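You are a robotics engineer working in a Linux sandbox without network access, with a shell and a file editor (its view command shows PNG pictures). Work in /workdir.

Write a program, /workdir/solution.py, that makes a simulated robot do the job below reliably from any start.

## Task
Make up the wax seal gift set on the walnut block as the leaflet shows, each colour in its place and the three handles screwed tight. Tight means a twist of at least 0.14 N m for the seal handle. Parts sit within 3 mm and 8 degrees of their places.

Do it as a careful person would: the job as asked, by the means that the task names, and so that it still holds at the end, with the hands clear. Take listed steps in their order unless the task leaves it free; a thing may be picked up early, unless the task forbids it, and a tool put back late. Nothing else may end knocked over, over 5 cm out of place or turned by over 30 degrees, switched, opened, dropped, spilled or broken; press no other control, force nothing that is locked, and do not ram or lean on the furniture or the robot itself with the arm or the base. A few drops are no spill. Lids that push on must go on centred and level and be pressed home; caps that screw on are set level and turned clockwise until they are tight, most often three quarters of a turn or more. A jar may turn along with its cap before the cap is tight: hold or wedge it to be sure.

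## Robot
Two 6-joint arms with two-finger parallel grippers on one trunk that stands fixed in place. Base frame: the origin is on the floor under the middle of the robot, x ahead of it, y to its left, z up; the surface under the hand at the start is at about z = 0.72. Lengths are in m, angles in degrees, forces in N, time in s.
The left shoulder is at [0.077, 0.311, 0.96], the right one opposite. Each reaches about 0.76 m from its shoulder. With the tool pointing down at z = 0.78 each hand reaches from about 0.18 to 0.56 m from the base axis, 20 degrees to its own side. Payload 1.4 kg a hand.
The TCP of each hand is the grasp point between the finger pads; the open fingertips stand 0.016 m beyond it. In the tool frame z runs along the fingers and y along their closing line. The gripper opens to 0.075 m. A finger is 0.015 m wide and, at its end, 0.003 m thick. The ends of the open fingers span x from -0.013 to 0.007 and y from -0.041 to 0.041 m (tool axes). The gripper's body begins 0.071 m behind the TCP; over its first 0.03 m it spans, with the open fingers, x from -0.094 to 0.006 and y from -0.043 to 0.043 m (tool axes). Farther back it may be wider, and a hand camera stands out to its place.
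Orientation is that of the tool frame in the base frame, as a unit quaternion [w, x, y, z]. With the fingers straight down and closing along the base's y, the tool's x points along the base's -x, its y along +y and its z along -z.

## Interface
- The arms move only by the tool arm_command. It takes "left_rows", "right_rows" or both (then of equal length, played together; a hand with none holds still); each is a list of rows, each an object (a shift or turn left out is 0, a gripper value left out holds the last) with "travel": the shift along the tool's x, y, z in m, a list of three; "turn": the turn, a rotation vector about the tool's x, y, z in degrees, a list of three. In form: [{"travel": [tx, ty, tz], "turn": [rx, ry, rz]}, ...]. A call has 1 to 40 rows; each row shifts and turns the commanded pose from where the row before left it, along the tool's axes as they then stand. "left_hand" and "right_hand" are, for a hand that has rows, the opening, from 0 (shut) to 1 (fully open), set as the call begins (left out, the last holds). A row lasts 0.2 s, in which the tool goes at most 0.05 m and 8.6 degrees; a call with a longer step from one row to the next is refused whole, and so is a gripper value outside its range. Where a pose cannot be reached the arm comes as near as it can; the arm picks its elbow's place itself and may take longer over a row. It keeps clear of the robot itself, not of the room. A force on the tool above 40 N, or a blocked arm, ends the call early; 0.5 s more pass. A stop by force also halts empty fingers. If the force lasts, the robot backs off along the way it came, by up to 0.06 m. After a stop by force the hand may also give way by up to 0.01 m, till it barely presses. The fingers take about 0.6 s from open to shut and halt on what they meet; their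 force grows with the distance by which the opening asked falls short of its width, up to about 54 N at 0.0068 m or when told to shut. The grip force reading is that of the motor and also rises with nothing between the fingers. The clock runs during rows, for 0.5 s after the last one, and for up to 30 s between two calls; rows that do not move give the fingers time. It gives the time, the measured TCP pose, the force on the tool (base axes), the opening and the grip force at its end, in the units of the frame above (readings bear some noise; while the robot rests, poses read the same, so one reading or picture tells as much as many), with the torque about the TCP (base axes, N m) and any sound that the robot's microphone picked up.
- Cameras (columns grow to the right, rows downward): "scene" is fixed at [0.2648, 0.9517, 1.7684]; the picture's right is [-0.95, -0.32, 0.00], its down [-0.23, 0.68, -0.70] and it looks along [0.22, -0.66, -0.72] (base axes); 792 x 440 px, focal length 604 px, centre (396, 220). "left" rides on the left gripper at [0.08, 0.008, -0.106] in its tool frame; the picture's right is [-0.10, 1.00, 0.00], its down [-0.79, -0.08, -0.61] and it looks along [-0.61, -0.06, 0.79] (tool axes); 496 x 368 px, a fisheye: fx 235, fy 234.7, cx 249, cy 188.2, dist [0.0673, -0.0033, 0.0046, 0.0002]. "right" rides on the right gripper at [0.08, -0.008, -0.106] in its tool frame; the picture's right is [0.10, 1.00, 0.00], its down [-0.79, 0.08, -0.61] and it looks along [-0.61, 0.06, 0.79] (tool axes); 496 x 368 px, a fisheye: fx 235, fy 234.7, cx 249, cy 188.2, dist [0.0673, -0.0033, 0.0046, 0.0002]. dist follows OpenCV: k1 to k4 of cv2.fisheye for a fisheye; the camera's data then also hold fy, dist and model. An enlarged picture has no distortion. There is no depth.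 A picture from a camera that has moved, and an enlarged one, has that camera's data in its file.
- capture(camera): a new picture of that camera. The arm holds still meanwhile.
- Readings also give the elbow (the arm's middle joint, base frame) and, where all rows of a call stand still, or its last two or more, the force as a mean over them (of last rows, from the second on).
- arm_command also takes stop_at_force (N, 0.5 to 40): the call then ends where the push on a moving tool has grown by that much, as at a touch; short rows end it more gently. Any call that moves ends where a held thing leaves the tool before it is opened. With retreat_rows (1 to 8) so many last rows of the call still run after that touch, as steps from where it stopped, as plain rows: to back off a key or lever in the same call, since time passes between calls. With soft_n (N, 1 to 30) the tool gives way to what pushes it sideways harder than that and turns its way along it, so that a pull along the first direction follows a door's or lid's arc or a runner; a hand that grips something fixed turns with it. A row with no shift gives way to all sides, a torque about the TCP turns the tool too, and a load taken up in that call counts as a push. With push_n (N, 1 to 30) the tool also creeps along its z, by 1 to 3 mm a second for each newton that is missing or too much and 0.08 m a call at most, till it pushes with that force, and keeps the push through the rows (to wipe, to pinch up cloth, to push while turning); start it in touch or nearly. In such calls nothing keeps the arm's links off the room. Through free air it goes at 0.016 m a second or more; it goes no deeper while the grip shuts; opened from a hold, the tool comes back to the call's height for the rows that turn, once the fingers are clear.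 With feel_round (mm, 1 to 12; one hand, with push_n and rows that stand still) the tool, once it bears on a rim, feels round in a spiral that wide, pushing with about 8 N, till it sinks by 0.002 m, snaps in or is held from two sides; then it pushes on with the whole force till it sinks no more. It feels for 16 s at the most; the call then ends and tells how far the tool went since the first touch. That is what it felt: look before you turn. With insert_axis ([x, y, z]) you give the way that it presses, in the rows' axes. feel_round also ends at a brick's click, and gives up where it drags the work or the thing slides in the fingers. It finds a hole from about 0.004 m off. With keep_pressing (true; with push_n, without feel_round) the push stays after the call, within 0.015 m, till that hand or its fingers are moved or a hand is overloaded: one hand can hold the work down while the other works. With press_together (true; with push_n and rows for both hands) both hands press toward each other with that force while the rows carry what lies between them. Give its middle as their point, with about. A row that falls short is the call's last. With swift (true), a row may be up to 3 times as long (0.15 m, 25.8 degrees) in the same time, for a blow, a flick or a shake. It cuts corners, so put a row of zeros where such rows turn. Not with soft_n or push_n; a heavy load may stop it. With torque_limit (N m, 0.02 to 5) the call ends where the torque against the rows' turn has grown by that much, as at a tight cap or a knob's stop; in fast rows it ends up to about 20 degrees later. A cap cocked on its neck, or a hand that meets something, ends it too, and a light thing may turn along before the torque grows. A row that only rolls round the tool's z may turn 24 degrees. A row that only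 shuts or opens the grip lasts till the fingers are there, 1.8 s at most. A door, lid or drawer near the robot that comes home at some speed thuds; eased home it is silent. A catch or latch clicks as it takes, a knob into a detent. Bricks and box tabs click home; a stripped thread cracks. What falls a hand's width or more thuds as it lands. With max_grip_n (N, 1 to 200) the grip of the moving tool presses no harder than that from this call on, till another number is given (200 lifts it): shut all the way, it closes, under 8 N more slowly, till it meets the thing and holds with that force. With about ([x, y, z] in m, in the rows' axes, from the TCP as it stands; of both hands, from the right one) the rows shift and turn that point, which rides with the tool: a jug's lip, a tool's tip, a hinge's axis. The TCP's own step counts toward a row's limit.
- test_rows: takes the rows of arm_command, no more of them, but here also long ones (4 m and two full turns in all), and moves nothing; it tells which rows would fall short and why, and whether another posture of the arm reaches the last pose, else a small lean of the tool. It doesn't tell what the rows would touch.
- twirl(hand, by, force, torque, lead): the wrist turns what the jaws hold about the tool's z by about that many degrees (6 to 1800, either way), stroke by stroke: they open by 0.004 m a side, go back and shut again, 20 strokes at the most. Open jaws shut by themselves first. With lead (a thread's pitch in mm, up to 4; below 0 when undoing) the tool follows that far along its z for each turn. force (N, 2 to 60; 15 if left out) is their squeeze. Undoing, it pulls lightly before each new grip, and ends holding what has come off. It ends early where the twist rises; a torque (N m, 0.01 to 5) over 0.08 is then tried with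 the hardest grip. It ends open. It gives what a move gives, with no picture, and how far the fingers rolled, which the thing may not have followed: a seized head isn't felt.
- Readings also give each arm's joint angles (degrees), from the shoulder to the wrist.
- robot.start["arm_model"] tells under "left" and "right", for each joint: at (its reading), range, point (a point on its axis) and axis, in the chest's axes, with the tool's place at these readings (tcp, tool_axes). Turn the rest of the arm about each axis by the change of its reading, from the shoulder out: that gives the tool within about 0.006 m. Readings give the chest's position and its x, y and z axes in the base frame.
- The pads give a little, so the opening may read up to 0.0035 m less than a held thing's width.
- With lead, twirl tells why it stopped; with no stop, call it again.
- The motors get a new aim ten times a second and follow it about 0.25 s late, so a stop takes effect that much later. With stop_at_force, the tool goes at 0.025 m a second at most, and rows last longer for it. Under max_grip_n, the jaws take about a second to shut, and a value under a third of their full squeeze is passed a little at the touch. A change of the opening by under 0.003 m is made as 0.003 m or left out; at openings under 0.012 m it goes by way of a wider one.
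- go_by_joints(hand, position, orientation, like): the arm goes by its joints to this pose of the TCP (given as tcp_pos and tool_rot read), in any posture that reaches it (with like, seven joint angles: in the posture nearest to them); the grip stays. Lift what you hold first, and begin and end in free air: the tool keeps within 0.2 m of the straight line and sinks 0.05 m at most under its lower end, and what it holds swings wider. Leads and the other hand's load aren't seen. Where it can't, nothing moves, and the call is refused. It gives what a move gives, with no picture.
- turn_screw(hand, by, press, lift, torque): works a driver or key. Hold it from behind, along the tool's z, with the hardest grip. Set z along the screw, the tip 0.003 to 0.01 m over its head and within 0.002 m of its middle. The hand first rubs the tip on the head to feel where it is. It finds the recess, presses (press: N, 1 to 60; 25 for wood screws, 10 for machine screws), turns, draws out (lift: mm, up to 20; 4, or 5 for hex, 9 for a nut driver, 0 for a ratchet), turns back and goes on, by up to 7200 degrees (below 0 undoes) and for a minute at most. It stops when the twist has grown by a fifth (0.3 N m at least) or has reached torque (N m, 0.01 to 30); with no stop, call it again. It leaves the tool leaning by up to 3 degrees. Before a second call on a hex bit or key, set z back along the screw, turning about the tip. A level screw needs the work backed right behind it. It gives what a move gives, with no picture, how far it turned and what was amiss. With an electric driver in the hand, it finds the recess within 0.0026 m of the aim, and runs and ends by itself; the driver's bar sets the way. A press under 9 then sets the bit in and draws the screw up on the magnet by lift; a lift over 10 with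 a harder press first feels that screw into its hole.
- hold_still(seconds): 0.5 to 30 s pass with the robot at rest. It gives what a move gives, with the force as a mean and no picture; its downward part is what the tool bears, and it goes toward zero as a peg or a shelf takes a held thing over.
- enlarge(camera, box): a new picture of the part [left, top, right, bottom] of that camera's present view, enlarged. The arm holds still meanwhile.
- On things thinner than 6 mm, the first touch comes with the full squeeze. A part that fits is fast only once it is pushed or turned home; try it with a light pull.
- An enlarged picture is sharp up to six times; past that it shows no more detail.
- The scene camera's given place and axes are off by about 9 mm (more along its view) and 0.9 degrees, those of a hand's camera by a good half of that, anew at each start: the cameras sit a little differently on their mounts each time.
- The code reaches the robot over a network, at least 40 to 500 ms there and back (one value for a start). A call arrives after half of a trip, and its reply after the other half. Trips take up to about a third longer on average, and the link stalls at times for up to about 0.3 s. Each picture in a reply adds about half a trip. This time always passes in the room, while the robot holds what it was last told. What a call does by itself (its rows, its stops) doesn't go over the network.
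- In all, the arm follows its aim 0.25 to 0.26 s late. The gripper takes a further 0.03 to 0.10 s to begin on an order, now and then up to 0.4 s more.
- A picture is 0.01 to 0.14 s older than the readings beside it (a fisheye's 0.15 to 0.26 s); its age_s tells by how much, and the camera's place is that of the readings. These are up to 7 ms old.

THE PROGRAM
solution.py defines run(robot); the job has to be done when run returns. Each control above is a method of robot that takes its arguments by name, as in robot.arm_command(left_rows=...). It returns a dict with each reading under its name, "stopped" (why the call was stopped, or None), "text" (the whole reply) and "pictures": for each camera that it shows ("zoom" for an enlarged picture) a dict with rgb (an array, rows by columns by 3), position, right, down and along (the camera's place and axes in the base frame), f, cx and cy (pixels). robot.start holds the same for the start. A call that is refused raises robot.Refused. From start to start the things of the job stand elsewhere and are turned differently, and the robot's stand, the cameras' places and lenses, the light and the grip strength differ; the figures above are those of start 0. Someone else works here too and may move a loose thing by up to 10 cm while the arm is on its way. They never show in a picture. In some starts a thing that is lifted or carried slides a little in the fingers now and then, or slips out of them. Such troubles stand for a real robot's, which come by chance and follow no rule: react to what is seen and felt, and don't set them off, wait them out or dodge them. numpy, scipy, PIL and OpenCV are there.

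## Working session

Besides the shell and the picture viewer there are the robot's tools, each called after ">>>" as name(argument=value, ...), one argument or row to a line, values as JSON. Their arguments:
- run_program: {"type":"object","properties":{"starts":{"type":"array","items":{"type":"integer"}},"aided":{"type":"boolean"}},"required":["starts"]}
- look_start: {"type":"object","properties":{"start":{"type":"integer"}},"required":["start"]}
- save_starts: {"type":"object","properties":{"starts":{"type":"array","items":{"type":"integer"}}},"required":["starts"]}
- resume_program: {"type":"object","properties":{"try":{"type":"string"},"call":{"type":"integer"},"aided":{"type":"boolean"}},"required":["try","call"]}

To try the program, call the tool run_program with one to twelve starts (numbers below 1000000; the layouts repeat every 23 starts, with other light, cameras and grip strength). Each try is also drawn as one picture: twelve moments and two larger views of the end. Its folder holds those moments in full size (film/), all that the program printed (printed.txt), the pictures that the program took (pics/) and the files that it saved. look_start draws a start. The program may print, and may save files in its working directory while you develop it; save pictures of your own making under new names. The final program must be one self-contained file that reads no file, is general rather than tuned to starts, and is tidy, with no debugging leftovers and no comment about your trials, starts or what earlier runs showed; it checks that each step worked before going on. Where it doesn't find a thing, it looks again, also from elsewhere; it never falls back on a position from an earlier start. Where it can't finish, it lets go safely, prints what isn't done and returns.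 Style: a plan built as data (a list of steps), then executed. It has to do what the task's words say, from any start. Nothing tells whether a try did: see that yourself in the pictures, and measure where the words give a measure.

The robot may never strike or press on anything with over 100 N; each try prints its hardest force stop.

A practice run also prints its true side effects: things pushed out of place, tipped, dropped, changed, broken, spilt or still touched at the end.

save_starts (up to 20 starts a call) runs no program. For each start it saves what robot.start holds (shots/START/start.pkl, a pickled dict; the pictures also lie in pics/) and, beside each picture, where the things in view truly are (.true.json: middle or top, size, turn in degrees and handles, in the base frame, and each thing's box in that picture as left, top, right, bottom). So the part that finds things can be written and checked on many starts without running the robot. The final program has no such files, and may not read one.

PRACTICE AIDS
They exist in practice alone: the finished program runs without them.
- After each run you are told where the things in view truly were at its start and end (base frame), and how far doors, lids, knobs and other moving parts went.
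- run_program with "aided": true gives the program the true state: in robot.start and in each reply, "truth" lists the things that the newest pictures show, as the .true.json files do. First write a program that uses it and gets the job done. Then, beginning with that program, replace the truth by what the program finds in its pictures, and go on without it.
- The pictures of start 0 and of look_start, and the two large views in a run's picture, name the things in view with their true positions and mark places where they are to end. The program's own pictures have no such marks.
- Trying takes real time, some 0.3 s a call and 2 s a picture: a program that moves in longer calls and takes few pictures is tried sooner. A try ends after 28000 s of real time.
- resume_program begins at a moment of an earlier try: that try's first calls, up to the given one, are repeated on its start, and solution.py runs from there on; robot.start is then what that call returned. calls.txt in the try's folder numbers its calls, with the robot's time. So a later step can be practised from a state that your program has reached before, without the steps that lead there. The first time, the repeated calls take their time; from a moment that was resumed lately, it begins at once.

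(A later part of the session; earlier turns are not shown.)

```bash
cd /workdir/dev; cat see.py plan.py
```

```text
# ---------------------------------------------------------------- finding things

NEAREST = 0.02


@dataclass(eq=False)
class Sighting:
    part: Part
    pose: np.ndarray
    score: float
    distance: float


def middle_of(part, T):
    return apply(T, part.form.shape.middle)


def nearest_turn(form, goal, T):
    return max(goal @ form.turns, key=lambda G: (G[:3, :3] * T[:3, :3]).sum())


def attitude(form, up, yaw, middle=(0, 0, 0)):
    """The pose of a part with its middle at a place and one of its directions pointing up."""
    return shift(middle) @ turn(Z * yaw) @ turn(swing(up, Z)) @ shift(-form.shape.middle)


def silhouette(view, things, size=None, corner=0, scale=1):
    mask = np.zeros(size or view.rgb.shape[:2], np.uint8)
    for shape, T in things:
        for solid in shape.solids:
            points = apply(T, solid.corners)
            if ((points - view.eye) @ view.pose[:3, 2]).min() < NEAREST:
                points = apply(T, spread(*solid.ends, 0.01)[0])
                points = points[(points - view.eye) @ view.pose[:3, 2] > NEAREST]
            if len(points):
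                pixels = (view.pixels(points) - corner) * scale
                cv2.fillConvexPoly(mask, cv2.convexHull(np.int32(np.rint(8 * pixels))), 1, shift=3)
    return mask.astype(np.float32)


def grown(mask, pixels):
    disc = cv2.getStructuringElement(cv2.MORPH_ELLIPSE, (2 * int(abs(pixels) + 0.5) + 1,) * 2)
    return (cv2.dilate if pixels > 0 else cv2.erode)(mask, disc)


def search_block(view, middle):
    """The poses near a place at which pale pockets in a green frame match the picture best."""
    step, half, reach = 4, np.array([23, 37]), 85
    pockets, top, border = np.zeros((3, *(2 * half[::-1] + 1)), np.float32)
    for place, outline in POCKETS.values():
        cv2.fillPoly(pockets, [np.int32(8 * ((outline(0) + place) / step + half))], 1, shift=3)
    cv2.fillPoly(top, [np.int32(rectangle(145, 255) / step + half)], 1)
    cv2.polylines(border, [np.int32(rectangle(162, 272) / step + half)], True, 1, 3)
    pattern = np.dstack([pockets / pockets.sum() - (top - pockets) / (top - pockets).sum(), border / border.sum()])
    signs = np.dstack([view.likeness("pale"), view.likeness("green")])
    grid = np.dstack(np.meshgrid(*[np.arange(-reach, reach + 1) * step * MM] * 2, [0]))
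    found = []
    for pitch, yaw in product((-6, -3, 0, 3, 6), range(0, 360, 5)):
        T = turn(view.pose[:3, 0] * pitch, view.eye) @ shift(middle) @ turn(Z * yaw)
        pixels = view.pixels(apply(T, grid))
        score = cv2.matchTemplate(sample(signs, pixels) * view.shows(pixels)[..., None], pattern, cv2.TM_CCORR)
        _, best, _, (i, j) = cv2.minMaxLoc(score)
        found.append((best, T @ shift(grid[j + half[1], i + half[0]])))
    return [T for _, T in sorted(found, key=lambda f: -f[0])[:8]]


def guesses(view, form, spot, evidence, earlier):
    """Poses near a spot at which a part, lying as it did earlier or another way, covers the evidence well."""
    cell, inner, outer = form.shape.radius / 16, 22, 36
    scale, centre = length(spot - view.eye) / view.f / cell, view.pixels(spot)
    pixels = centre + np.dstack(np.meshgrid(*[np.arange(-outer, outer + 1)] * 2)) / scale
    patch = sample(evidence, pixels) * view.shows(pixels, 0)
    sight, tries, kept = unit(spot - view.eye), [], []
    poses = [shift(spot - apply(T, form.shape.middle)) @ T for T in earlier]
    poses += [attitude(form, up, yaw, spot) for up, yaw in product(form.rests + form.leanings, range(0, 360, form.yaw_step))]
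    for i, T in enumerate(poses):
        mask = silhouette(view, [(form.skin, T)], (2 * inner + 1,) * 2, centre - inner / scale, scale)
        _, cover, _, place = cv2.minMaxLoc(cv2.matchTemplate(patch, mask, cv2.TM_CCORR))
        tries.append((cover * (1.05 if i < len(earlier) else form.usual(T) ** 0.5), T, place))
    tries.sort(key=lambda t: -t[0])
    for cover, T, place in tries:
        if len(kept) == form.guesses or (kept and cover < 0.7 * tries[0][0]):
            break
        if all(form.apart(T, other) > 20 for other in kept):
            ray = view.rays(centre + (np.array(place) + inner - outer) / scale)
            kept.append(shift(view.eye + ray * ((spot - view.eye) @ sight) / (ray @ sight) - spot) @ T)
    return kept


def landed(view, part, T):
    """The poses along the line of sight at which a part touches the ground, the nearest to the given one first."""
    sight = unit(middle_of(part, T) - view.eye)
    ahead = FOOTING.landings(apply(T, part.form.shape.surface), sight, np.arange(-80, 80, 0.5) * MM)
    return [shift(sight * d) @ T for d in sorted(ahead, key=abs)] or [T]


def judge(view, part, T, like, clear, blockers):
    """Fits a part to the picture and rates how well its edges, its colour and its footing agree."""
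    form, sight = part.form, middle_of(part, T) - view.eye
    distance, sight = length(sight), unit(sight)
    level = np.ptp(SURFACE.heights[SURFACE.cells(apply(T, form.shape.surface))]) < MM
    tilt = 2 if level and form.lean(T) < 1 else 8
    slack = (3 + 25 * distance * length(sight[:2]) / abs(sight[2])) / abs(sight[2])
    span = max(4.0, 3 * MM * view.f / distance)
    T, edges = fit(view, form.shape, T, [tilt, tilt, 8], 2.5 * np.eye(3) + np.outer(sight, sight) * slack / 2,
                   blockers, view.outline(part.colour), span)
    mask = silhouette(view, [(form.skin, T)])
    beside = grown(mask, span) * (1 - grown(silhouette(view, [(form.shape, T)]), 1)) * (4 if part.colour == "white" else 1)
    covered = (mask * like).sum()
    colour = covered / (covered + (mask * (1 - like) * clear).sum() + (beside * like).sum() + 1)
    whole = min(1, 1.3 * covered / (mask.sum() + 1)) * view.shows(view.pixels(apply(T, form.shape.corners))).mean()
    lacking = landed(view, part, T)[0][:3, 3] - T[:3, 3]
    footing = 0.5 + 0.5 / (1 + (length(lacking) / MM / slack / 2) ** 2)
    footing *= np.interp(form.lean(T), [4, 10], [1, 0.7 if level else 1]) * np.interp(-sight[2], [0.2, 0.4], [0.3, 1])
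    T = shift(lacking * np.interp(distance, [0.12, 0.3], [0.5, 1])) @ T
    return Sighting(part, T, edges * colour * np.sqrt(whole) * footing * form.usual(T), distance)


def colour_map(view, colour, faded):
    """How much each pixel looks like a part of this colour, given what of the fixture lies behind it."""
    like = view.likeness(colour, faded)
    if colour == "green":
        rim = silhouette(view, [(Shape(FRAME), HERE)]) * (1 - silhouette(view, [(Shape(BLOCK), HERE)]))
        return like * (1 - 0.5 * grown(rim, 4))
    if colour == "white":
        return like * (1 - 0.5 * grown(silhouette(view, [(FLOORS, HERE)]), 5))
    if colour == "gold":
        dull = np.clip(6 * (view.tone[..., 2] - 0.3), 0, 1) * (abs(view.tone[..., 1] - 0.35) < 0.3)
        return np.maximum(like, dull * (1 - grown(silhouette(view, [(FIXTURE, HERE)]), 4)))
    return like


def identify(view, parts, spot, like, clear, blockers, earlier):
    """The best account of a patch of colour: one of some parts, as it was seen earlier or in a new pose."""
    earlier = [s for s in earlier if s.part in parts and length(middle_of(s.part, s.pose) - spot) < 0.06
               and silhouette(view, [(s.part.form.shape, s.pose)], (1, 1), view.pixels(spot)).any()]
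    starts = [(s.part, s.pose) for s in earlier]
    starts += [(part, T) for part in parts
               for guess in guesses(view, part.form, spot, like - (1 - like) * clear, [s.pose for s in earlier if s.part is part])
               for T in landed(view, part, guess)]
    best = None
    while starts:
        new = max((judge(view, part, T, like, clear, blockers) for part, T in starts), key=lambda s: s.score)
        if best and new.score < best.score + 0.02:
            break
        best, starts = new, [(new.part, new.pose @ slide) for slide in new.part.form.slides]
    return best


def detect(view, parts, blockers, earlier):
    """The parts that show in a picture."""
    found, blockers = [], list(blockers)
    taken = grown(silhouette(view, blockers), 2)
    for colour in dict.fromkeys(part.colour for part in parts):
        vivid, like = (colour_map(view, colour, faded) * (1 - taken) for faded in (False, True))
        left = grown(grown(np.uint8(vivid > 0.6), -3), 3)
        while left.any():
            _, labels, stats, centres = cv2.connectedComponentsWithStats(left)
            blob = 1 + stats[1:, cv2.CC_STAT_AREA].argmax()
            ray = view.rays(centres[blob])
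            distance = min(GROUND.landings((view.eye - 8 * MM * Z)[None], ray, np.arange(0.04, 1, MM)), default=1)
            spot, area = view.eye + distance * ray, stats[blob, cv2.CC_STAT_AREA] * (distance / view.f / MM) ** 2
            fitting = [p for p in parts if p.colour == colour and 0.12 * (p.form.shape.radius / MM) ** 2 < area < 4000]
            on_table = -0.34 < spot[0] < 0.3 and abs(spot[1]) < 0.56
            best = on_table and identify(view, fitting, spot, like, 1 - taken, blockers + [(RAISED, HERE)], earlier)
            if best and best.score > 0.15:
                found.append(best)
                blockers.append((best.part.form.shape, best.pose))
                mask = grown(silhouette(view, blockers[-1:]), MM * view.f / distance)
                taken, like = np.maximum(taken, mask), like * (1 - mask)
                left = grown(grown(left * np.uint8(1 - mask), -3), 3)
            else:
                left[labels == blob] = 0
    return found


def refit(view, part, T, blockers, turns, shifts, pivot=None, starts=(HERE,)):
    """The pose of a part that is known to be about somewhere, and how well it fits."""
    span, blockers = MM * view.f / length(middle_of(part, T) - view.eye), blockers + [(RAISED, HERE)]

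    def best_from(poses, spans):
        return max((fit(view, part.form.shape, P, turns, shifts, blockers, view.outline(part.colour), span * mm, T, pivot)
                    for P, mm in product(poses, spans)), key=lambda f: f[1])

    found, _ = best_from([start @ T for start in starts], (1.5, 4))
    return best_from([found @ slide for slide in [HERE, *part.form.slides]], (1, 2.5))


def in_fingers(view, part, T, tool, blockers):
    """The pose of a held part and how well it fits. That it has swung or slid is believed only if that fits better."""
    closing, pads = tool[:3, 1], apply(tool, 10 * MM * Z)
    across, spin, pivot = np.outer(closing, closing), np.outer(T[:3, 2], T[:3, 2]), apply(inv(T), pads)
    best = refit(view, part, T, blockers, FIRM * (np.eye(3) + 5 * spin), FIRM * (1.5 * np.eye(3) - 0.5 * across), pivot)
    slid = [shift(tool[:3, :3] @ [x * MM, 0, z * MM]) @ turn(closing * swung, pads)
            for x, z in ((0, 0), (7, 0), (-7, 0), (0, 6)) for swung in (0, 15, -15)]
    for starts, enough, margin in (([HERE], 0.9, MARG), (slid, 0.55, 0.12)):
        if best[1] < enough:
            other = refit(view, part, T, blockers, 1.5 * np.eye(3) + 7 * (across + spin), 3 * np.eye(3) - 2 * across, pivot, starts)
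            best = other if other[1] > best[1] + margin else best
    return best


def astray(view, form, T, goal):
    """How far the corners of a part seem from their places at the most; depth, which shows less well, counts less."""
    corners = apply(T, form.shape.corners)
    off, sight = corners - apply(nearest_turn(form, goal, T), form.shape.corners), unit(corners - view.eye)
    return length(off - 0.5 * sight * (off * sight).sum(1, keepdims=True)).max()


class Landmarks:
    """The edges that a picture should show of the fixture and of the parts that are in their places."""
    middle = np.zeros(3)

    def __init__(self, view, placed, blockers, gap):
        found, fixture = [], (FIXTURE, HERE)
        for thing in [fixture, *placed]:
            shape, T = thing
            points, along, pale = shape.edges(apply(inv(T), view.eye), gap)
            points, along = apply(T, points), along @ T[:3, :3].T
            keep = view.shows(view.pixels(points)) & ((points[:, 2] > 0.5 * MM) | (thing is fixture))
            keep[keep] = ~view.hidden(points[keep], blockers + [other for other in placed if other is not thing])
            found.append((points[keep], along[keep], pale[keep] & (thing is fixture)))
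        self.found = [np.concatenate(x) for x in zip(*found)]

    def edges(self, eye, gap):
        return self.found


def localise(view, tool, point, placed, blockers):
    """The tool's pose as the set in a picture tells it, and how much of the block's top (0 to 1) bears that out."""
    top = ring(np.array(list(product(range(-70, 71, 10), range(-125, 126, 10)))), 0) * MM
    shown = (view.shows(view.pixels(top)) & ~view.hidden(top, blockers)).mean()
    if shown < 0.08:
        return tool, 0.0
    span, pale = MM * view.f / length(point - view.eye), view.likeness("pale")
    marks = Landmarks(view, placed, blockers, 5 * MM / span)
    starts = [(0, 0, 1.5), (0, 0, 4), *ring(polygon(6, 4), 2)]
    T, score = max((fit(view, marks, shift(view.pose[:3, :2] @ [x, y] * MM), 0.8, 3, [], pale, max(3, span * mm), HERE, tool[:3, 3])
                    for x, y, mm in starts), key=lambda f: f[1])
    return inv(T) @ tool, shown * (score > 0.3)
FIRM, MARG = 0.5, 0.04


# ---------------------------------------------------------------- planning

MARGINS = (0, 1, 3, 7, 14)
NARROW_GAP = 3 * MM
HOVER = 45 * MM
SET_DOWN = 4.0


def gripper_points():
    """Points on the gripper, their margins' grades, and how far each moves along y with the opening and the grip."""
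    rows = []
    for shape, side in ((FINGERS[-1], -0.5), (FINGERS[1], 0.5), (BODY, 0)):
        grade = 1 + (shape.surface[:, 2] < 4 * MM) + (shape.surface[:, 2] < -25 * MM)
        cells = np.round(shape.surface / np.array([0, 3.5, 7, 18])[grade, None] / MM)
        for i in np.unique(np.c_[cells, grade], axis=0, return_index=True)[1]:
            rows += [(*shape.surface[i], grade[i], side, 0)] + [(*shape.surface[i], 1, 0, side)] * int(grade[i] == 1)
    return np.array(rows)


GRIPPER = gripper_points()


class Obstacles:
    """The things on the table, each layer with a wider margin round them."""

    def __init__(self, things):
        self.relief = Relief(things, GROUND.heights)
        self.layers = np.array([self.relief.widened(mm).heights + mm * MM for mm in MARGINS])

    def touches(self, points, layer, allowed=0.0):
        return (points[..., 2] + allowed < self.layers[(layer, *self.relief.cells(points))]).any(-1)

    def crowding(self, T, opening, width):
        """A cost for tool poses: 0 with ample room, more as the gripper nears things, infinite where it meets them."""
        points = GRIPPER[:, :3] + Y * (np.outer(opening, GRIPPER[:, 4]) + np.outer(width, GRIPPER[:, 5]))[..., None]
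        points = points @ T[:, :3, :3].transpose(0, 2, 1) + T[:, None, :3, 3]
        grade = GRIPPER[:, 3].astype(int)
        near_leaflet = (points[..., 0] - 0.4 * (points[..., 2] - TABLE) - 0.15).max(1).clip(0, 0.1)
        yielding = np.outer((opening - width) * T[:, 2, 1], -GRIPPER[:, 4]).clip(0, 3 * MM)
        return np.where(self.touches(points, 0, 0.5 * MM + yielding), np.inf,
                        3 * self.touches(points, grade) + 0.7 * self.touches(points, grade + 1) + 10 * near_leaflet)

    def effort(self, hand, poses, opening, width):
        """A cost for tool poses that also counts how hard they are to reach."""
        T = poses.reshape(-1, 4, 4)
        opening, width = (np.broadcast_to(v, poses.shape[:-2]).ravel() for v in (opening, width))
        cost = np.full(len(T), np.inf)
        open_to = np.flatnonzero((T[:, 2, :3] @ BODY.corners.T).min(1) + T[:, 2, 3] > TABLE)
        room = np.minimum(hand.room(T[open_to]), hand.room(hovering(T[open_to], HOVER)) + 3)
        open_to, room = open_to[room > 7], room[room > 7]
        cost[open_to] = np.interp(room, [7, 12, 20, 45], [4, 2, 0.6, 0])
        across = -SIDE[hand.name] * apply(inv(hand.base), T[:, :3, 3])[:, 1]
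        cost += T[:, 2, 1] ** 2 + 10 * T[:, 2, 1] ** 4 + np.interp(across, [0.05, 0.15, 0.25], [0, 1, 30])
        for i in np.array_split(open_to, len(open_to) // 500 + 1):
            cost[i] += self.crowding(T[i], opening[i], width[i])
        return cost.reshape(poses.shape[:-2])

    def risk(self, hand, path, opening):
        """A cost for leading the gripper and its load along a path."""
        points = GRIPPER[:, :3] + Y * (opening * GRIPPER[:, 4:5] + hand.width * GRIPPER[:, 5:6])
        if hand.load:
            points = np.r_[points, apply(inv(hand.load.hold), hand.load.part.form.shape.surface)]
        poses = np.array([hand.pose] + [T for A, B in zip([hand.pose] + path, path) for T in between(A, B, 0.01, 3)])
        points = points @ poses[:, :3, :3].transpose(0, 2, 1) + poses[:, None, :3, 3]
        return (10 * self.touches(points, 2) + self.touches(points, 4, -15 * MM)).sum() + 0.05 * len(poses)

    def risk_at(self, T, opening):
        return self.touches(apply(T, GRIPPER[:, :3] + Y * opening * GRIPPER[:, 4:].sum(1, keepdims=True)), 4, -15 * MM)

    def is_free(self, spot, radius):
        low, high = (self.relief.cells(spot + d) for d in (-radius, radius))
        return self.relief.heights[low[0]:high[0], low[1]:high[1]].max() < TABLE + MM


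def hovering(T, height):
    """Tool poses drawn back upward, without moving toward either finger."""
    closing, back = T[..., :3, 1], T.copy()
    back[..., :3, 3] += height * unit(Z - closing * closing[..., 2:])
    return back


@cache
def grips(form):
    """The tool's poses on a part: the ways to hold it, and the ways to take it that lead to them."""
    holds, takes, finger = [], [], FINGERS[1].surface
    for pinch in form.pinches:
        for lean in pinch.angles:
            local = tool_pose([0, 0, 0], 0, lean) @ shift(-PADS if pinch.depth is None else np.array([-0.5, 0, -12.5]) * MM)
            if pinch.depth is not None:
                x, _, z = apply(local, finger).T
                local = shift(-Z * (z[abs(x) < 13 * MM].min() + pinch.depth * MM)) @ local
            width, cost = pinch.width * MM, pinch.cost + (pinch.depth is not None) * ((lean - 15) / 75) ** 2
            ways = [(0, pinch.gap * MM, 0), (0, NARROW_GAP, 0.8)]
            ways += [(skew, NARROW_GAP + abs(skew) / 8 * MM, abs(skew) / 8) for skew in (-24, -12, 12, 24) if pinch.yields]
            for skew, gap, extra in ways:
                askew = turn(X * skew, -Z * (pinch.depth or 0) * MM / 2)
                takes.append((pinch.place @ askew @ local, width + 2 * gap, cost + extra, len(holds)))
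            holds.append((pinch.place @ local, width, cost))
    return [np.array(column) for column in zip(*holds)], [np.array(column) for column in zip(*takes)]


Take = namedtuple("Take", "hand grip hold opening width cost")


class Route:
    """How a part gets to its goal: straight, or by being set down on the table and taken anew."""

    def __init__(self, form, goal, hands, obstacles):
        self.form, self.goal, self.hands, self.obstacles = form, goal, hands, obstacles
        (self.holds, self.widths, self.hold_costs), self.takes = grips(form)

    def placing(self, hand, poses, holds, widths):
        """The cost of each hold on the part at each pose, for each of its turns."""
        tools = poses[..., None, None, :, :] @ self.form.turns[:, None] @ holds
        return self.obstacles.effort(hand, tools, widths + 2 * NARROW_GAP, widths)

    @cached_property
    def stops(self):
        """Poses in which to let go over free spots of the table; the first of each row is where the part settles."""
        form, stops = self.form, []
        for y in (-0.28, -0.14, 0, 0.14, 0.28):
            spots = [apply(self.hands[0].base, [x, y + aside, 0]) for x in (0.36, 0.32, 0.28) for aside in (0, 0.04, -0.04)]
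            spot = next((s for s in spots if self.obstacles.is_free(s, form.shape.radius + 0.025)), None)
            for up, yaw in product(form.rests[:form.stable] if spot is not None else [], range(0, 360, 20)):
                T = attitude(form, up, yaw, spot)
                if all(form.apart(T, row[0]) > 5 or length(T[:2, 3] - row[0][:2, 3]) > 0.1 for row in stops[-36:]):
                    row = [T @ turn(tip * (up is form.rests[0]), form.shape.middle) for tip in [0 * X] + form.tips]
                    stops.append([shift(Z * (TABLE + (3 if i else 0.5) * MM - apply(P, form.shape.corners)[:, 2].min())) @ P
                                  for i, P in enumerate(row)])
        return np.array(stops).reshape(-1, 1 + len(form.tips), 4, 4)

    def letting_go(self, hand, holds, widths):
        tipped = (np.arange(self.stops.shape[1]) > 0)[:, None, None]
        return self.placing(hand, self.stops, holds, widths) + tipped + SET_DOWN

    @cached_property
    def direct(self):
        return {hand: self.placing(hand, self.goal, self.holds, self.widths).min(0) for hand in self.hands}

    @cached_property
    def onward(self):
        """The cost that remains from each hold, and from each stop."""
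        letting = {hand: self.letting_go(hand, self.holds, self.widths).min(2) for hand in self.hands}
        from_hold = dict(self.direct)
        for _ in range(3):
            from_stop = np.min([(letting[hand][:, 0] - SET_DOWN + self.hold_costs + from_hold[hand]).min(1)
                                for hand in self.hands], 0)
            for hand in self.hands:
                by_stop = (letting[hand].min(1) + from_stop[:, None]).min(0, initial=np.inf)
                from_hold[hand] = np.minimum(self.direct[hand], by_stop)
        return from_hold, from_stop

    def take(self, T, surcharge):
        """The best way to take the part where it lies. surcharge adds to the cost of a hand's poses."""
        poses, openings, costs, hold = self.takes
        on_part = self.form.turns[:, None] @ poses
        taking = {hand: self.obstacles.effort(hand, T @ on_part, openings, self.widths[hold]) + costs
                  + surcharge(hand, T @ on_part) for hand in self.hands}

        def best(remaining):
            hand = min(self.hands, key=lambda h: (taking[h] + remaining[h][hold]).min())
            total = taking[hand] + remaining[hand][hold]
            k, i = np.unravel_index(total.argmin(), total.shape)
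            return Take(hand, on_part[k, i], self.form.turns[k] @ self.holds[hold[i]], openings[i], self.widths[hold[i]], total[k, i])

        take = best(self.direct)
        return take if take.cost < SET_DOWN + 1.5 else best(self.onward[0])

    def put(self, hand, hold, width, anywhere=False):
        """Where to bring the part as it is held: a pose or None, and whether that is the goal."""
        holds, widths = hold[None], np.array([width])
        at_goal = self.placing(hand, shift(3 * MM * Z) @ self.goal, holds, widths)[:, 0] + (np.inf if anywhere else 0)
        best = at_goal.min(), self.goal @ self.form.turns[at_goal.argmin()], True
        if best[0] > SET_DOWN + 1 and len(self.stops):
            total = self.letting_go(hand, holds, widths)[..., 0] + self.onward[1].clip(0, 50)[:, None, None]
            stop, tip, k = np.unravel_index(total.argmin(), total.shape)
            best = min(best, (total.min(), self.stops[stop, tip] @ self.form.turns[k], False), key=lambda b: b[0])
        return best[1] if best[0] < np.inf else None, best[2]
```

```bash
cd /workdir/dev; cat job.py tr.py build.py lib.py
```

```text
# ---------------------------------------------------------------- the job

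Step = namedtuple("Step", "aim action arguments", defaults=[()])

STICKS = {"red stick": "slot 1", "green stick": "slot 2", "blue stick": "slot 3", "purple stick": "slot 4"}
LIGHT = {"tea light": "round pocket"}
DIES = {f"{shape} die": f"{shape} pocket" for shape in ("square", "hexagonal", "triangular")}
SEALS = {"teal handle": "square die", "pink handle": "hexagonal die", "yellow handle": "triangular die"}

PLAN = [
    Step("the block found", Bench.find_block),
    Step("the table looked over", Bench.survey),
    *[Step(f"the {name} in {slot}", Bench.lay, (name, slot)) for name, slot in STICKS.items()],
    Step("the sticks checked", Bench.check, (*STICKS,)),
    *[Step(f"the {name} in the {pocket}", Bench.lay, (name, pocket)) for name, pocket in {**LIGHT, **DIES}.items()],
    Step("the tea light and the dies checked", Bench.check, (*LIGHT, *DIES)),
    *[Step(f"the {name} tight on the {die}", Bench.screw_on, (name, die)) for name, die in SEALS.items()],
    Step("the whole set checked", Bench.check, (*PARTS,)),
]
TRIES = 6


def attempt(bench, step, troubles):
    try:
        step.action(bench, *step.arguments)
        return True
    except troubles as trouble:
        print(f"Setback on the way to {step.aim}: {trouble}")
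        with suppress(*troubles):
            bench.recover()
        return False


def run(robot):
    """Always does the first step that is still open; a part that comes loose opens its steps again."""
    bench, troubles = Bench(robot), (Setback, robot.Refused)
    done, tries = set(), dict.fromkeys(PLAN, TRIES)
    while step := next((s for s in (PLAN if PLAN[0] in done else PLAN[:1]) if s not in done and tries[s]), None):
        tries[step] -= 1
        worked = attempt(bench, step, troubles)
        done = {s for s in done if bench.upset.isdisjoint(s.arguments)} | ({step} if worked else set())
        bench.upset.clear()
    for hand in bench.hands:
        with suppress(*troubles):
            if hand.anchors:
                bench.park(hand)
    for step in PLAN:
        if step not in done:
            print(f"Not done: {step.aim}")


# ---- development tracing
import pickle, time, base64, traceback
np.set_printoptions(precision=1, suppress=True, linewidth=250)
_T = dict(calls=0, t=0, truth=None, views=[], marks=[], f=open("trace.txt", "w", buffering=1), t0=time.process_time())
def note(*a): print("%3d %4.0f" % (_T["calls"], _T["t"]), *a, file=_T["f"])
def _p(T): return "%s r%s" % (T[:3, 3] * 1000, turn_of(T))
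class Recorder:
    def __init__(s, robot):
        s.robot, s.start, s.Refused = robot, robot.start, robot.Refused
        if RESUME:
            s.start = s.hold_still(seconds=.5)
            s.start["pictures"] = {n: s.capture(camera=n)["pictures"][n] for n in SIDE}
    def __getattr__(s, k):
        def call(**a):
            r = getattr(s.robot, k)(**a); _T["calls"] += 1; _T["t"] = r.get("time_s", _T["t"])
            if "truth" in r: _T["truth"] = [t for t in r["truth"] if "size" in t]
            if k == "arm_command":
                h = "left" if "left_rows" in a else "right"; F = np.array(r[h + "_contact_force"])
                odd = [l for l in r["text"].split("\n") if ":" not in l[:26] or any(w in l.lower() for w in ("sound", "hear", "short", "reach"))]
                odd = [l for l in odd if l.strip() and "joints allow" not in l]
                if r["stopped"] or odd or length(F) > 12: note("  !", h, "F", F, r["stopped"] or "", " | ".join(odd)[:260])
            return r
        return call
def _wrap(cls, name, after=None, before=None):
    f = getattr(cls, name)
    def g(self, *a, **k):
        b = before(self, *a, **k) if before else None
        r = f(self, *a, **k)
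        if after: after(r, b, self, *a, **k)
        return r
    setattr(cls, name, g)
def _view(v, b, h, window):
    v.rec = dict(call=_T["calls"], hand=h.name, window=list(window), pose=v.pose, f=v.f, centre=v.centre, items=[], truth=_T["truth"], reading=h.reading, base=h.base, bias=h.bias, mount=h.mount, width=h.width, joints=h.read("joint angles"), error=h.error, load=h.load and (h.load.part.name, h.load.hold))
    _T["views"].append(v.rec)
_wrap(Hand, "enlarge", _view)
_wrap(Hand, "calibrate", lambda r, b, h: note("calibrate", h.name, r, _p(inv(b) @ h.mount)), lambda h: h.mount)
_localise, _fit = localise, fit
def fit(*a, **k):
    r = _fit(*a, **k); _T["q"] = max(_T.get("q", 0), r[1]); return r
def localise(view, tool, blockers):
    _T["q"] = 0; T, shown = _localise(view, tool, blockers); r, p = offset(tool, T)
    if _T["q"]: note("   loc q%.2f shown%.2f" % (_T["q"], shown), r, p * 1000)
    view.rec["loc"], view.rec["shown"], view.rec["blockers"] = _T["q"], shown, len(blockers)
    if shown: view.rec["pose"] = T @ view.rec["mount"]
    return T, shown
def _learnt(r, b, h, tool, anchor):
    if len(h.anchors) > b[0]: note("   anchor", h.name, len(h.anchors), "innov", b[1][0], b[1][1] * 1000, "bias", h.bias, "base", inv(h.base)[:3, 3] * 1000)
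_wrap(Hand, "correct", _learnt, lambda h, tool, anchor: (len(h.anchors), offset(h.reckoned(), tool)))
_detect = detect
def detect(view, *a):
    S = _detect(view, *a); view.rec["items"] += [(s.part.name, s.pose, s.score) for s in S]
    note("   see", "; ".join("%s %.2f %s t%.0f" % (s.part.name[:9], s.score, (middle_of(s.part, s.pose) * 1000).round().astype(int), angle(s.pose[:3, 2], Z)) + (" " + _near(s.part, s.pose)) * bool(s.distance < .3 and s.score > .4) for s in S))
    return S
_refit, _astray = refit, astray
def refit(view, part, T, *a, **k):
    r = _refit(view, part, T, *a, **k)
    view.rec["items"].append((part.name, *r)); d = offset(T @ shift(part.form.shape.middle), r[0] @ shift(part.form.shape.middle))
    note("   fit", part.name, "q%.2f" % r[1], "at", r[0][:3, 3] * 1000, "t%.1f" % angle(r[0][:3, 2], Z), "moved", d[0], d[1] * 1000, _near(part, r[0]))
    return r
def astray(*a):
    r = _T["astray"] = _astray(*a); return r
def _near(part, T):
    if not _T["truth"]: return ""
    B = [t for v in _T["views"] for t in v["truth"] or [] if "walnut" in t["name"]]
    if not B: return ""
    o = np.array(B[0]["centre"]) + [0, 0, .01]; c = middle_of(part, T)
    t = min([t for t in _T["truth"] if part.name.split()[-1] in t["name"]], key=lambda t: length(t["centre"] - o - c), default=None)
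    return "" if t is None else "TRUE%s t%s" % (((t["centre"] - o - c) * 1000).round().astype(int), t["tilt"])
def _take(k, b, R, T, sur):
    G = T @ k.grip; note(" take", k.hand.name, "cost %.1f w%.0f open%.0f lean%.0f roll%.0f skew%.0f room%.0f" % (k.cost, k.width * 1000, k.opening * 1000, angle(G[:3, 2], -Z), angle(G[:3, 1], Z) - 90, length(offset(k.grip, k.hold)[0]), k.hand.room(G)))
_wrap(Route, "take", _take)
_wrap(Route, "put", lambda r, *a, **k: note(" put", r[1], r[0] is not None and _p(r[0])))
_wrap(Hand, "shut", lambda r, b, h, f: note("  shut w%.1f g%s" % (h.width * 1000, h.read("finger_force")), "F", h.read("contact_force")))
_wrap(Bench, "sits", lambda r, b, s, v, h, n: note(" sits", n, r, "%.1f" % (_T.get("astray", 0) * 1000)))
_wrap(Bench, "stroke", lambda r, b, s, n: note(" stroke", r[0].name, len(r[1]) * 6, "lean%.0f" % angle(r[1][0][:3, 2], -Z)))
_wrap(Bench, "examine", lambda r, b, s, h, *a: note("  gap %.1f astray %.1f" % (r[1] * 1000, r[0] * 1000), "F", h.read("contact_force"), "M", h.read("wrist_torque")))
_wrap(Hand, "follow", lambda r, b, h, poses, *a, **k: k.get("pressing") and note("  pressed", offset(poses[-1], h.pose)[1] * 1000, offset(poses[-1], h.pose)[0], "F", h.read("contact_force"), "M", h.read("wrist_torque"), "w%.1f" % (h.width * 1000)))
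_wrap(Bench, "recover", None, lambda s: note("RECOVER"))
_init = Setback.__init__
def _said(s, *a):
    note("SETBACK", *a); _init(s, *a); _T["setbacks"] = _T.get("setbacks", 0) + 1
    if _T["setbacks"] > LIMIT: raise _Enough
class _Enough(BaseException): pass
Setback.__init__ = _said
def _state(b):
    return dict(hands=[dict(mount=h.mount, base=h.base, error=h.error, bias=h.bias, doubt=h.doubt, aim=h.aim, anchors=list(h.anchors), parked=h.parked) for h in b.hands], sightings=[(s.part.name, s.pose, s.score, s.distance) for s in b.sightings], placed=dict(b.placed))
_attempt = attempt
def attempt(bench, step, *a, **k):
    i = PLAN.index(step)
    if RESUME:
        S = pickle.loads(base64.b64decode(RESUME))
        if i < S["step"] and not _T.get("resumed"): return True
        if i == S["step"] and not _T.get("resumed"):
            _T["resumed"] = True; _T["calls"] += S["call"]
            for h, d in zip(bench.hands, S["hands"]): h.__dict__.update(d)
            bench.sightings = [Sighting(PARTS[n], *r) for n, *r in S["sightings"]]; bench.placed = S["placed"]
    if STEPS and i not in STEPS: return True
    note("STEP", i, step.aim, "cpu %.0f" % (time.process_time() - _T["t0"])); _T["marks"].append(dict(_state(bench), step=i, call=_T["calls"]))
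    return _attempt(bench, step, *a, **k)
_run = run
def run(robot):
    try: _run(Recorder(robot))
    except _Enough: print("dev limit on setbacks")
    except Exception: note("CRASH", traceback.format_exc()); raise
    finally:
        note("END cpu %.0f" % (time.process_time() - _T["t0"])); pickle.dump(dict(views=_T["views"], marks=_T["marks"]), open("log.pkl", "wb"))
"""build.py [final | steps=0,1,5 | resume=RUN,START,STEP]"""
import sys,glob,pickle,base64
A=dict(a.split('=') if '=' in a else (a,1) for a in sys.argv[1:])
s=''.join(open(f'/workdir/dev/{f}.py').read() for f in 'geo vis things hand see plan work job'.split())
if 'final' not in A:
    R=''
    if 'resume' in A:
        run,start,step=map(int,A['resume'].split(',')); d=glob.glob(f'/workdir/runs/{run:03d}_start{start}')[0]
        m=[m for m in pickle.load(open(d+'/log.pkl','rb'))['marks'] if m['step']==step][0]; R=base64.b64encode(pickle.dumps(m)).decode(); print(d.split('/')[-1],'call',m['call'])
    s+='\nLIMIT=%s'%A.get('limit',4)+'\nRESUME=%r\nSTEPS=%r\n'%(R,[int(x) for x in A['steps'].split(',')] if 'steps' in A else None)+open('/workdir/dev/tr.py').read()
open('/workdir/solution.py','w').write(s); compile(s,'s','exec')
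import os
for _f in ('geo','vis','things','hand','see','plan','work','job','dbg'): exec(open('/workdir/dev/'+_f+'.py').read())
from ml import *
np.set_printoptions(precision=2,suppress=True,linewidth=200)
def LV(l): return View(l['pic'],l['pose'])
def loadrun(name): return pickle.load(open(glob.glob(f'/workdir/runs/{name}*/log.pkl')[0],'rb'))
```

```bash
cd /workdir/runs; ls -d 023*; for s in 0 1; do echo == $s; sed -n '/STEP 12/,$p' 023_start$s/trace.txt | cut -c1-190 | grep -v "   see" | head -70; done
```

```text
023_start0
023_start1
023_start2
023_start5
== 0
247  522 STEP 12 the teal handle tight on the square die cpu 109
249  526  take right cost 0.2 w27 open49 lean35 roll1 skew0 room37
251  534  take right cost -0.6 w27 open49 lean36 roll-3 skew0 room36
254  541   shut w25.8 g27.2 F [0.1, 0.1, 0.2]
256  542    fit teal handle q0.92 at [ -55.8 -285.5   29.9] t85.2 moved [-1.3  1.4 -0.5] [ 0.1 -0.8 -2.1] TRUE[5 3 2] t84
256  542  put True [ 36.  -40.   14.2] r[  -0.   -0. -132.]
259  554    loc q0.45 shown0.16 [ 0.2 -0.3 -0. ] [-3.8 -0.6  1.6]
259  554    fit teal handle q0.83 at [ 30.4 -41.3  48.9] t0.5 moved [-0.6  0.5 -0.7] [0.2 0.3 0.1] TRUE[2 0 0] t2
261  556    loc q0.48 shown0.24 [-0.1  0.3  0.1] [ 1.2  1.1 -0.2]
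261  556    fit teal handle q0.82 at [ 35.8 -39.1  21.7] t0.7 moved [-0.3  0.3 -2.2] [0.2 0.3 0. ] TRUE[ 1 -1  0] t2
262  559   pressed [-0.  -0.2  2.5] [ 0.2  0.1 -0.1] F [-0.7, -0.9, 4.8] M [-0.1, 0.06, -0.06] w25.8
263  559    loc q0.56 shown0.22 [ 0.  -0.1 -0.1] [0.1 0.8 0.7]
263  559    fit teal handle q0.81 at [ 35.5 -40.4  14.5] t1.0 moved [-1.1  0.5  0.4] [-0.3 -0.5  0. ] TRUE[ 0 -1  0] t1
265  563  stroke left 144 lean60
268  576    loc q0.19 shown0.00 [ 0.8  0.8 -0.6] [3.3 3.3 4. ]
268  576    fit square die q0.14 at [ 35.4 -39.8  -9.6] t2.2 moved [ 0.3 -2.2 -2.4] [-1.   0.1 -2.8] TRUE[1 1 2] t0
268  576    fit teal handle q0.09 at [ 34.3 -39.7  10.5] t1.6 moved [1.3 1.7 0. ] [ 0.8 -0.7 -0.9] TRUE[2 2 4] t0
268  576 SETBACK the teal handle has come off
268  576 RECOVER
270  580   ! left F [-3.8  1.8 -3.4] stopped in row 4 (left hand): the force on the tool passed its limit at 40 N (the readings are from after the stop); the commanded pose is now the measur
270  580 SETBACK the left arm was stopped: stopped in row 4 (left hand): the force on the tool passed its limit at 40 N (the readings are from after the stop); the commanded pose is now the 
270  580 STEP 12 the teal handle tight on the square die cpu 113
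272  585    loc q0.35 shown0.44 [ 0.2 -0.5  0.1] [-1.   1.8 -2.8]
272  585    anchor left 16 innov [ 0.2 -0.5  0.1] [-1.   1.8 -2.8] bias [ 0.   0.6 -0.8  4.1 -2.7 -1. ] base [498.4  13.8 751.2]
272  585  take left cost inf w27 open49 lean147 roll4 skew0 room-225
272  585 SETBACK there is no way to grip the teal handle
272  585 RECOVER
274  606 STEP 12 the teal handle tight on the square die cpu 131
279  620    loc q0.38 shown0.29 [ 0.2 -0.6 -0. ] [0.6 2.4 0.6]
279  620    anchor right 12 innov [ 0.2 -0.6 -0. ] [0.6 2.4 0.6] bias [-4.8  0.2 -0.4 -2.3  0.3 -5. ] base [551.1 -14.6 747.8]
281  623    loc q0.41 shown0.20 [-0.7 -1.5 -0.8] [-1.7  1.  -3.7]
283  628    loc q0.36 shown0.68 [ 0.3 -0.5  0.2] [-1.7  2.4 -1.1]
283  628    anchor right 13 innov [ 0.3 -0.5  0.2] [-1.7  2.4 -1.1] bias [-4.8  0.2 -0.4 -2.3  0.3 -5. ] base [551.3 -14.6 748. ]
285  631    loc q0.33 shown0.00 [ 0.7 -0.9  0.6] [-0.9  2.7 -1. ]
287  634    loc q0.30 shown0.00 [-0.5 -0.9 -0.5] [-2.  -0.  -0.6]
292  648    loc q0.33 shown0.00 [ 0.3 -0.6 -0. ] [-3.5 -1.7 -0.9]
294  652    loc q0.45 shown0.12 [ 0.3 -1.   0.1] [-1.2  1.5 -0.2]
296  656    loc q0.35 shown0.47 [ 0.3 -0.4 -0. ] [-3.7 -1.9 -1.1]
298  660    loc q0.32 shown0.00 [-0.1 -0.4 -0.3] [-1.7 -2.1 -1.3]
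304  671    loc q0.35 shown0.36 [-0.1  0.5  0.1] [ 2.6 -0.6 -0.6]
304  671    anchor left 17 innov [-0.1  0.5  0.1] [ 2.6 -0.6 -0.6] bias [ 0.   0.7 -0.8  4.  -2.7 -1. ] base [498.3  13.6 750.8]
307  679    loc q0.40 shown0.39 [-0.1 -0.5 -0.2] [ 0.  -0.1  0.8]
307  679    anchor right 14 innov [-0.1 -0.5 -0.2] [ 0.  -0.1  0.8] bias [-4.7  0.2 -0.5 -2.3  0.3 -5. ] base [551.5 -14.5 747.9]
313  691    loc q0.29 shown0.00 [-0.  -1.2 -0.1] [-1.5 -1.  -1.3]
315  694    loc q0.30 shown0.00 [-0.2 -0.3 -0.2] [-2.8  0.6  1.6]
315  694  take right cost 0.0 w27 open49 lean50 roll0 skew0 room47
317  698    loc q0.39 shown0.26 [-0.   0.1  0.2] [-2.2 -0.1  1.3]
317  698    anchor right 15 innov [-0.   0.1  0.2] [-2.2 -0.1  1.3] bias [-4.7  0.2 -0.4 -2.4  0.3 -5. ] base [551.4 -14.2 747.6]
321  706    loc q0.30 shown0.00 [ 0.6 -0.3  0.6] [-1.1 -3.8  2.6]
323  709    loc q0.37 shown0.20 [-0.3 -1.3 -0.3] [-1.6 -1.  -3.5]
325  713    loc q0.36 shown0.69 [ 0.2 -0.5  0.1] [-1.5  1.8 -0.4]
327  716    loc q0.29 shown0.00 [ 0.9 -0.9  0.7] [-0.6  1.6 -0.6]
329  719    loc q0.37 shown0.50 [ 0.  -0.5  0. ] [-0.9  2.6  0. ]
334  734    loc q0.32 shown0.00 [ 0.2 -0.6  0.1] [-3.7 -1.9  0.1]
336  737    loc q0.34 shown0.00 [ 0.7 -0.4  0.3] [-3.8 -0.7  0.5]
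338  740    loc q0.36 shown0.63 [ 0.1 -0.2 -0. ] [-2.5 -1.6 -1.2]
338  740    anchor left 18 innov [ 0.1 -0.2 -0. ] [-2.5 -1.6 -1.2] bias [-0.   0.7 -0.9  4.  -2.7 -1.1] base [498.3  13.3 750.9]
340  744    loc q0.31 shown0.00 [-0.1 -0.3 -0.1] [-2.1 -1.8 -0.9]
346  755    loc q0.36 shown0.35 [-0.1  0.5  0. ] [ 2.6 -0.9 -0.6]
349  763    loc q0.38 shown0.40 [-0.1 -0.4 -0.4] [ 0.3 -0.2  0.3]
355  775    loc q0.40 shown0.38 [ 0.1 -0.4  0.1] [-0.8  3.1  0.7]
355  775    anchor right 16 innov [ 0.1 -0.4  0.1] [-0.8  3.1  0.7] bias [-4.7  0.1 -0.3 -2.4  0.3 -5. ] base [551.1 -14.2 747.8]
357  779    loc q0.31 shown0.00 [-0.4 -0.4 -0.2] [-2.5  0.1  1.4]
357  779  take right cost 0.0 w27 open49 lean59 roll1 skew0 room45
359  783    loc q0.42 shown0.19 [ 0.2 -0.2  0.3] [-4.   0.3  1.6]
363  790    loc q0.38 shown0.30 [ 0.1 -0.5  0.2] [-0.5  3.2  0.2]
365  793    loc q0.39 shown0.20 [-0.7 -1.5 -0.8] [-1.5  0.4 -3.3]
367  798    loc q0.36 shown0.69 [ 0.2 -0.5  0.1] [-1.1  2.2 -0.5]
372  812    loc q0.34 shown0.00 [ 0.3 -0.6 -0. ] [-3.  -1.3 -0.7]
374  814    loc q0.35 shown0.38 [ 0.6 -0.6  0.3] [-3.4 -1.1  1.2]
== 1
212  434 STEP 12 the teal handle tight on the square die cpu 97
214  436  take right cost 0.4 w27 open49 lean8 roll-0 skew0 room35
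216  440  take right cost -1.2 w27 open49 lean8 roll-3 skew0 room39
219  446   shut w25.9 g26.3 F [-2.1, -0.6, 0.4]
221  447    fit teal handle q0.84 at [-165.  -162.2   23.4] t76.9 moved [ 3.7  1.  -0.6] [ 0.3  0.6 -1.2] TRUE[3 0 0] t75
221  447  put True [ 36.  -40.   14.2] r[  -0.   -0. -120.]
223  454    loc q0.60 shown0.11 [ 0.  -0.4  0.8] [-3.9  0.5 -0.1]
223  454    fit teal handle q0.69 at [ 30.5 -41.1  43.1] t0.7 moved [-0.5  0.3 -2.7] [ 0.  -0.3  0.1] TRUE[ 1 -1  0] t1
225  456    loc q0.58 shown0.18 [-0.1  0.5 -0.1] [ 0.7 -1.1  1.2]
225  456    fit teal handle q0.66 at [ 34.8 -40.7  22.4] t1.0 moved [ 0.2 -0.1 -4.4] [-0.   0.2 -0. ] TRUE[1 0 0] t2
226  459   pressed [2.2 2.4 6.4] [ 0.7 -0.5  0.4] F [-1.3, -1.1, 3.2] M [-0.04, 0.09, -0.04] w25.9
227  459    loc q0.57 shown0.15 [ 0.1 -0.2 -0.2] [ 0.5 -0.3  0.7]
227  459    fit teal handle q0.66 at [ 39.5 -36.5  18.3] t1.9 moved [ 0.8 -0.5  3.2] [-0.   0.1 -0.1] TRUE[1 0 0] t2
229  460    loc q0.56 shown0.17 [-0.1  0.2 -0.2] [-0.9  0.1 -1.3]
229  460    fit teal handle q0.63 at [ 35.8 -39.1  19.4] t0.6 moved [-0.5  0.3  3.7] [0.1 0.1 0.1] TRUE[1 0 0] t1
230  463   pressed [-1.2  1.4  2.4] [0.3 0.1 0.9] F [-1.1, -1.6, 1.6] M [-0.06, 0.06, 0.01] w25.9
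231  463    loc q0.48 shown0.14 [-0.  -0.6 -0.8] [-0.6 -1.7  1. ]
231  463    fit teal handle q0.64 at [ 34.7 -39.7  14.5] t1.1 moved [ 0.5 -0.2  6.6] [-0.1 -0.1 -0.1] TRUE[ 3 -1  0] t1
233  466  stroke right 138 lean45
235  474    loc q0.39 shown0.19 [ 0.1 -1.  -0.1] [ 1.5  0.1 -3. ]
235  474    fit square die q0.77 at [ 36.2 -39.8  -6.5] t1.0 moved [-0.3 -0.9 -0.3] [0.  0.3 0.3] TRUE[ 1  0 -1] t0
235  474    fit teal handle q0.76 at [ 36.3 -39.9  13.2] t1.7 moved [ 1.4  2.3 -0.2] [ 1.9 -1.1 -1.3] TRUE[0 1 1] t0
235  474   gap 3.7 astray 0.5 F [-0.2, -1.2, -1.1] M [0.0, 0.01, 0.02]
237  483    loc q0.32 shown0.00 [ 0.3 -0.2 -0.2] [-0.1  1.   0.3]
237  483    fit square die q0.77 at [ 35.2 -40.5  -8.1] t1.2 moved [1.  0.7 0. ] [-0.7 -0.7 -1.3] TRUE[2 1 1] t0
237  483    fit teal handle q0.72 at [ 35.4 -40.7  12.4] t0.7 moved [-1.7 -0.8 -2.2] [-0.5  1.3  0.8] TRUE[2 0 2] t0
237  483   gap 4.5 astray 1.8 F [0.2, 0.2, -0.1] M [-0.01, 0.01, 0.0]
239  487   shut w25.9 g36.5 F [1.0, 0.0, -1.7]
240  494   pressed [-0.5 -1.1  4.5] [-0.6  0.4  0.8] F [-4.9, -3.5, 2.1] M [-0.05, 0.08, -0.01] w25.9
242  496    loc q0.46 shown0.20 [ 0.4 -0.6  0.5] [ 0.9  0.4 -1.9]
242  496    fit square die q0.74 at [ 35.7 -39.7  -6.5] t0.9 moved [-0.3 -0.9 -1.2] [-0.4  0.3  0.3] TRUE[ 1  0 -1] t0
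242  496    fit teal handle q0.78 at [ 35.5 -39.8  13.5] t2.7 moved [1.9 3.1 2.1] [ 2.1 -1.4 -0.5] TRUE[0 1 0] t0
242  496   gap 4.0 astray 0.6 F [2.9, 1.3, 0.7] M [-0.06, 0.02, 0.02]
244  504   shut w25.6 g36.4 F [-0.5, 0.1, 0.1]
245  509   pressed [ 1.4 -3.   6.7] [-0.9 -0.4  0.9] F [-4.3, -3.7, 3.9] M [-0.08, -0.02, 0.05] w25.6
247  511    loc q0.45 shown0.20 [ 0.4 -0.7  0.3] [ 2.  -1.8 -1.6]
247  511    fit square die q0.77 at [ 35.8 -39.8  -6.7] t1.2 moved [-0.4 -1.1 -1.4] [-0.4  0.3  0.1] TRUE[ 0  0 -1] t0
247  511    fit teal handle q0.78 at [ 35.5 -39.7  12.9] t2.3 moved [1.8 2.9 2. ] [ 2.  -1.2 -0.4] TRUE[-1  1  1] t0
247  511   gap 3.6 astray 0.7 F [-4.2, -2.3, 0.5] M [-0.08, -0.05, 0.03]
249  519   shut w25.9 g36.8 F [5.0, 2.5, 0.9]
250  524   pressed [-1.  -1.4  3.8] [-0.3  0.3  0.9] F [-4.8, -4.1, 1.7] M [-0.04, 0.02, 0.05] w25.9
252  526    loc q0.47 shown0.19 [ 0.4 -0.7  0.4] [ 0.4  0.7 -1.3]
252  526    fit square die q0.75 at [ 35.8 -39.6  -6.6] t1.2 moved [-0.5 -1.1 -2. ] [-0.5  0.5  0.2] TRUE[ 1  0 -1] t0
252  526    fit teal handle q0.77 at [ 35.5 -39.6  12.5] t2.9 moved [2.1 3.5 0.3] [ 2.4 -1.5 -0.6] TRUE[0 1 0] t0
252  526   gap 3.0 astray 0.8 F [-3.8, -3.2, -0.4] M [-0.06, -0.03, 0.01]
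254  534   shut w25.6 g35.8 F [3.6, 0.8, 1.2]
255  539   pressed [ 0.7 -2.5  6.3] [-0.9 -0.7  0.7] F [-4.5, -4.4, 5.2] M [-0.07, 0.06, 0.06] w25.6
257  541    loc q0.45 shown0.19 [ 0.4 -0.8  0.5] [ 0.7  0.2 -1.5]
257  541    fit square die q0.75 at [ 35.9 -39.8  -6.8] t1.1 moved [-0.3 -1.1 -1.1] [-0.3  0.3  0. ] TRUE[ 1  0 -1] t0
257  541    fit teal handle q0.76 at [ 35.7 -39.7  11.9] t2.5 moved [1.8 3.  1.9] [ 2.1 -1.2 -0.4] TRUE[0 1 1] t0
257  541   gap 2.7 astray 0.6 F [-5.0, -3.3, 0.3] M [-0.06, -0.04, 0.0]
259  549   shut w25.9 g36.3 F [1.9, 0.8, -0.1]
260  554   pressed [-1.   0.8  2.8] [ 0.4 -0.   0.6] F [-3.2, -3.2, -0.3] M [-0.03, 0.06, 0.02] w25.9
262  556    loc q0.45 shown0.19 [ 0.4 -0.8  0.3] [ 1.1 -0.4 -1.6]
262  556    fit square die q0.76 at [ 35.9 -39.8  -6.7] t1.2 moved [-0.4 -1.2 -1.7] [-0.3  0.3  0.1] TRUE[ 1  1 -1] t0
262  556    fit teal handle q0.75 at [ 35.6 -39.8  11.4] t2.5 moved [ 1.9  3.2 -0.2] [ 2.2 -1.4 -0.5] TRUE[0 2 0] t0
262  556   gap 2.2 astray 0.7 F [-2.8, -2.3, -0.2] M [0.03, -0.02, 0.04]
264  564   shut w25.6 g37.0 F [5.7, 1.2, -0.8]
265  569   pressed [-0.8  0.5  2.1] [ 0.4 -0.1  0.6] F [-4.9, -4.3, 1.7] M [0.03, 0.01, 0.06] w25.6
267  571    loc q0.44 shown0.20 [ 0.4 -0.8  0.4] [ 1.1 -0.4 -1.4]
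267  571    fit square die q0.77 at [ 35.8 -40.   -6.7] t1.2 moved [-0.3 -1.2 -2.3] [-0.5  0.1  0.1] TRUE[ 1  0 -1] t0
267  571    fit teal handle q0.76 at [ 35.5 -40.   11. ] t2.4 moved [ 1.8  3.1 -0. ] [ 2.1 -1.3 -0.4] TRUE[0 1 1] t0
267  571   gap 1.7 astray 0.9 F [-1.1, -1.4, 1.1] M [0.01, 0.03, -0.01]
269  579   shut w25.2 g36.8 F [5.0, 0.5, 0.7]
270  584   pressed [ 0.2 -1.5  5.2] [-0.5 -0.5  0.5] F [-5.1, -4.0, 3.1] M [-0.07, -0.01, 0.03] w25.2
272  586    loc q0.44 shown0.19 [ 0.4 -0.7  0.4] [ 0.7 -0.6 -2.6]
272  586    fit square die q0.76 at [ 35.8 -39.9  -6.8] t1.2 moved [-0.3 -1.2 -2.1] [-0.4  0.1  0. ] TRUE[ 1  0 -1] t0
272  586    fit teal handle q0.74 at [ 35.5 -40.   10.4] t3.5 moved [2.3 4.1 0.6] [ 2.8 -1.6 -0.6] TRUE[0 1 1] t0
272  586   gap 1.2 astray 0.8 F [2.6, 3.7, -0.7] M [-0.09, 0.0, 0.02]
274  594   shut w25.6 g37.6 F [2.3, 1.3, 0.0]
```

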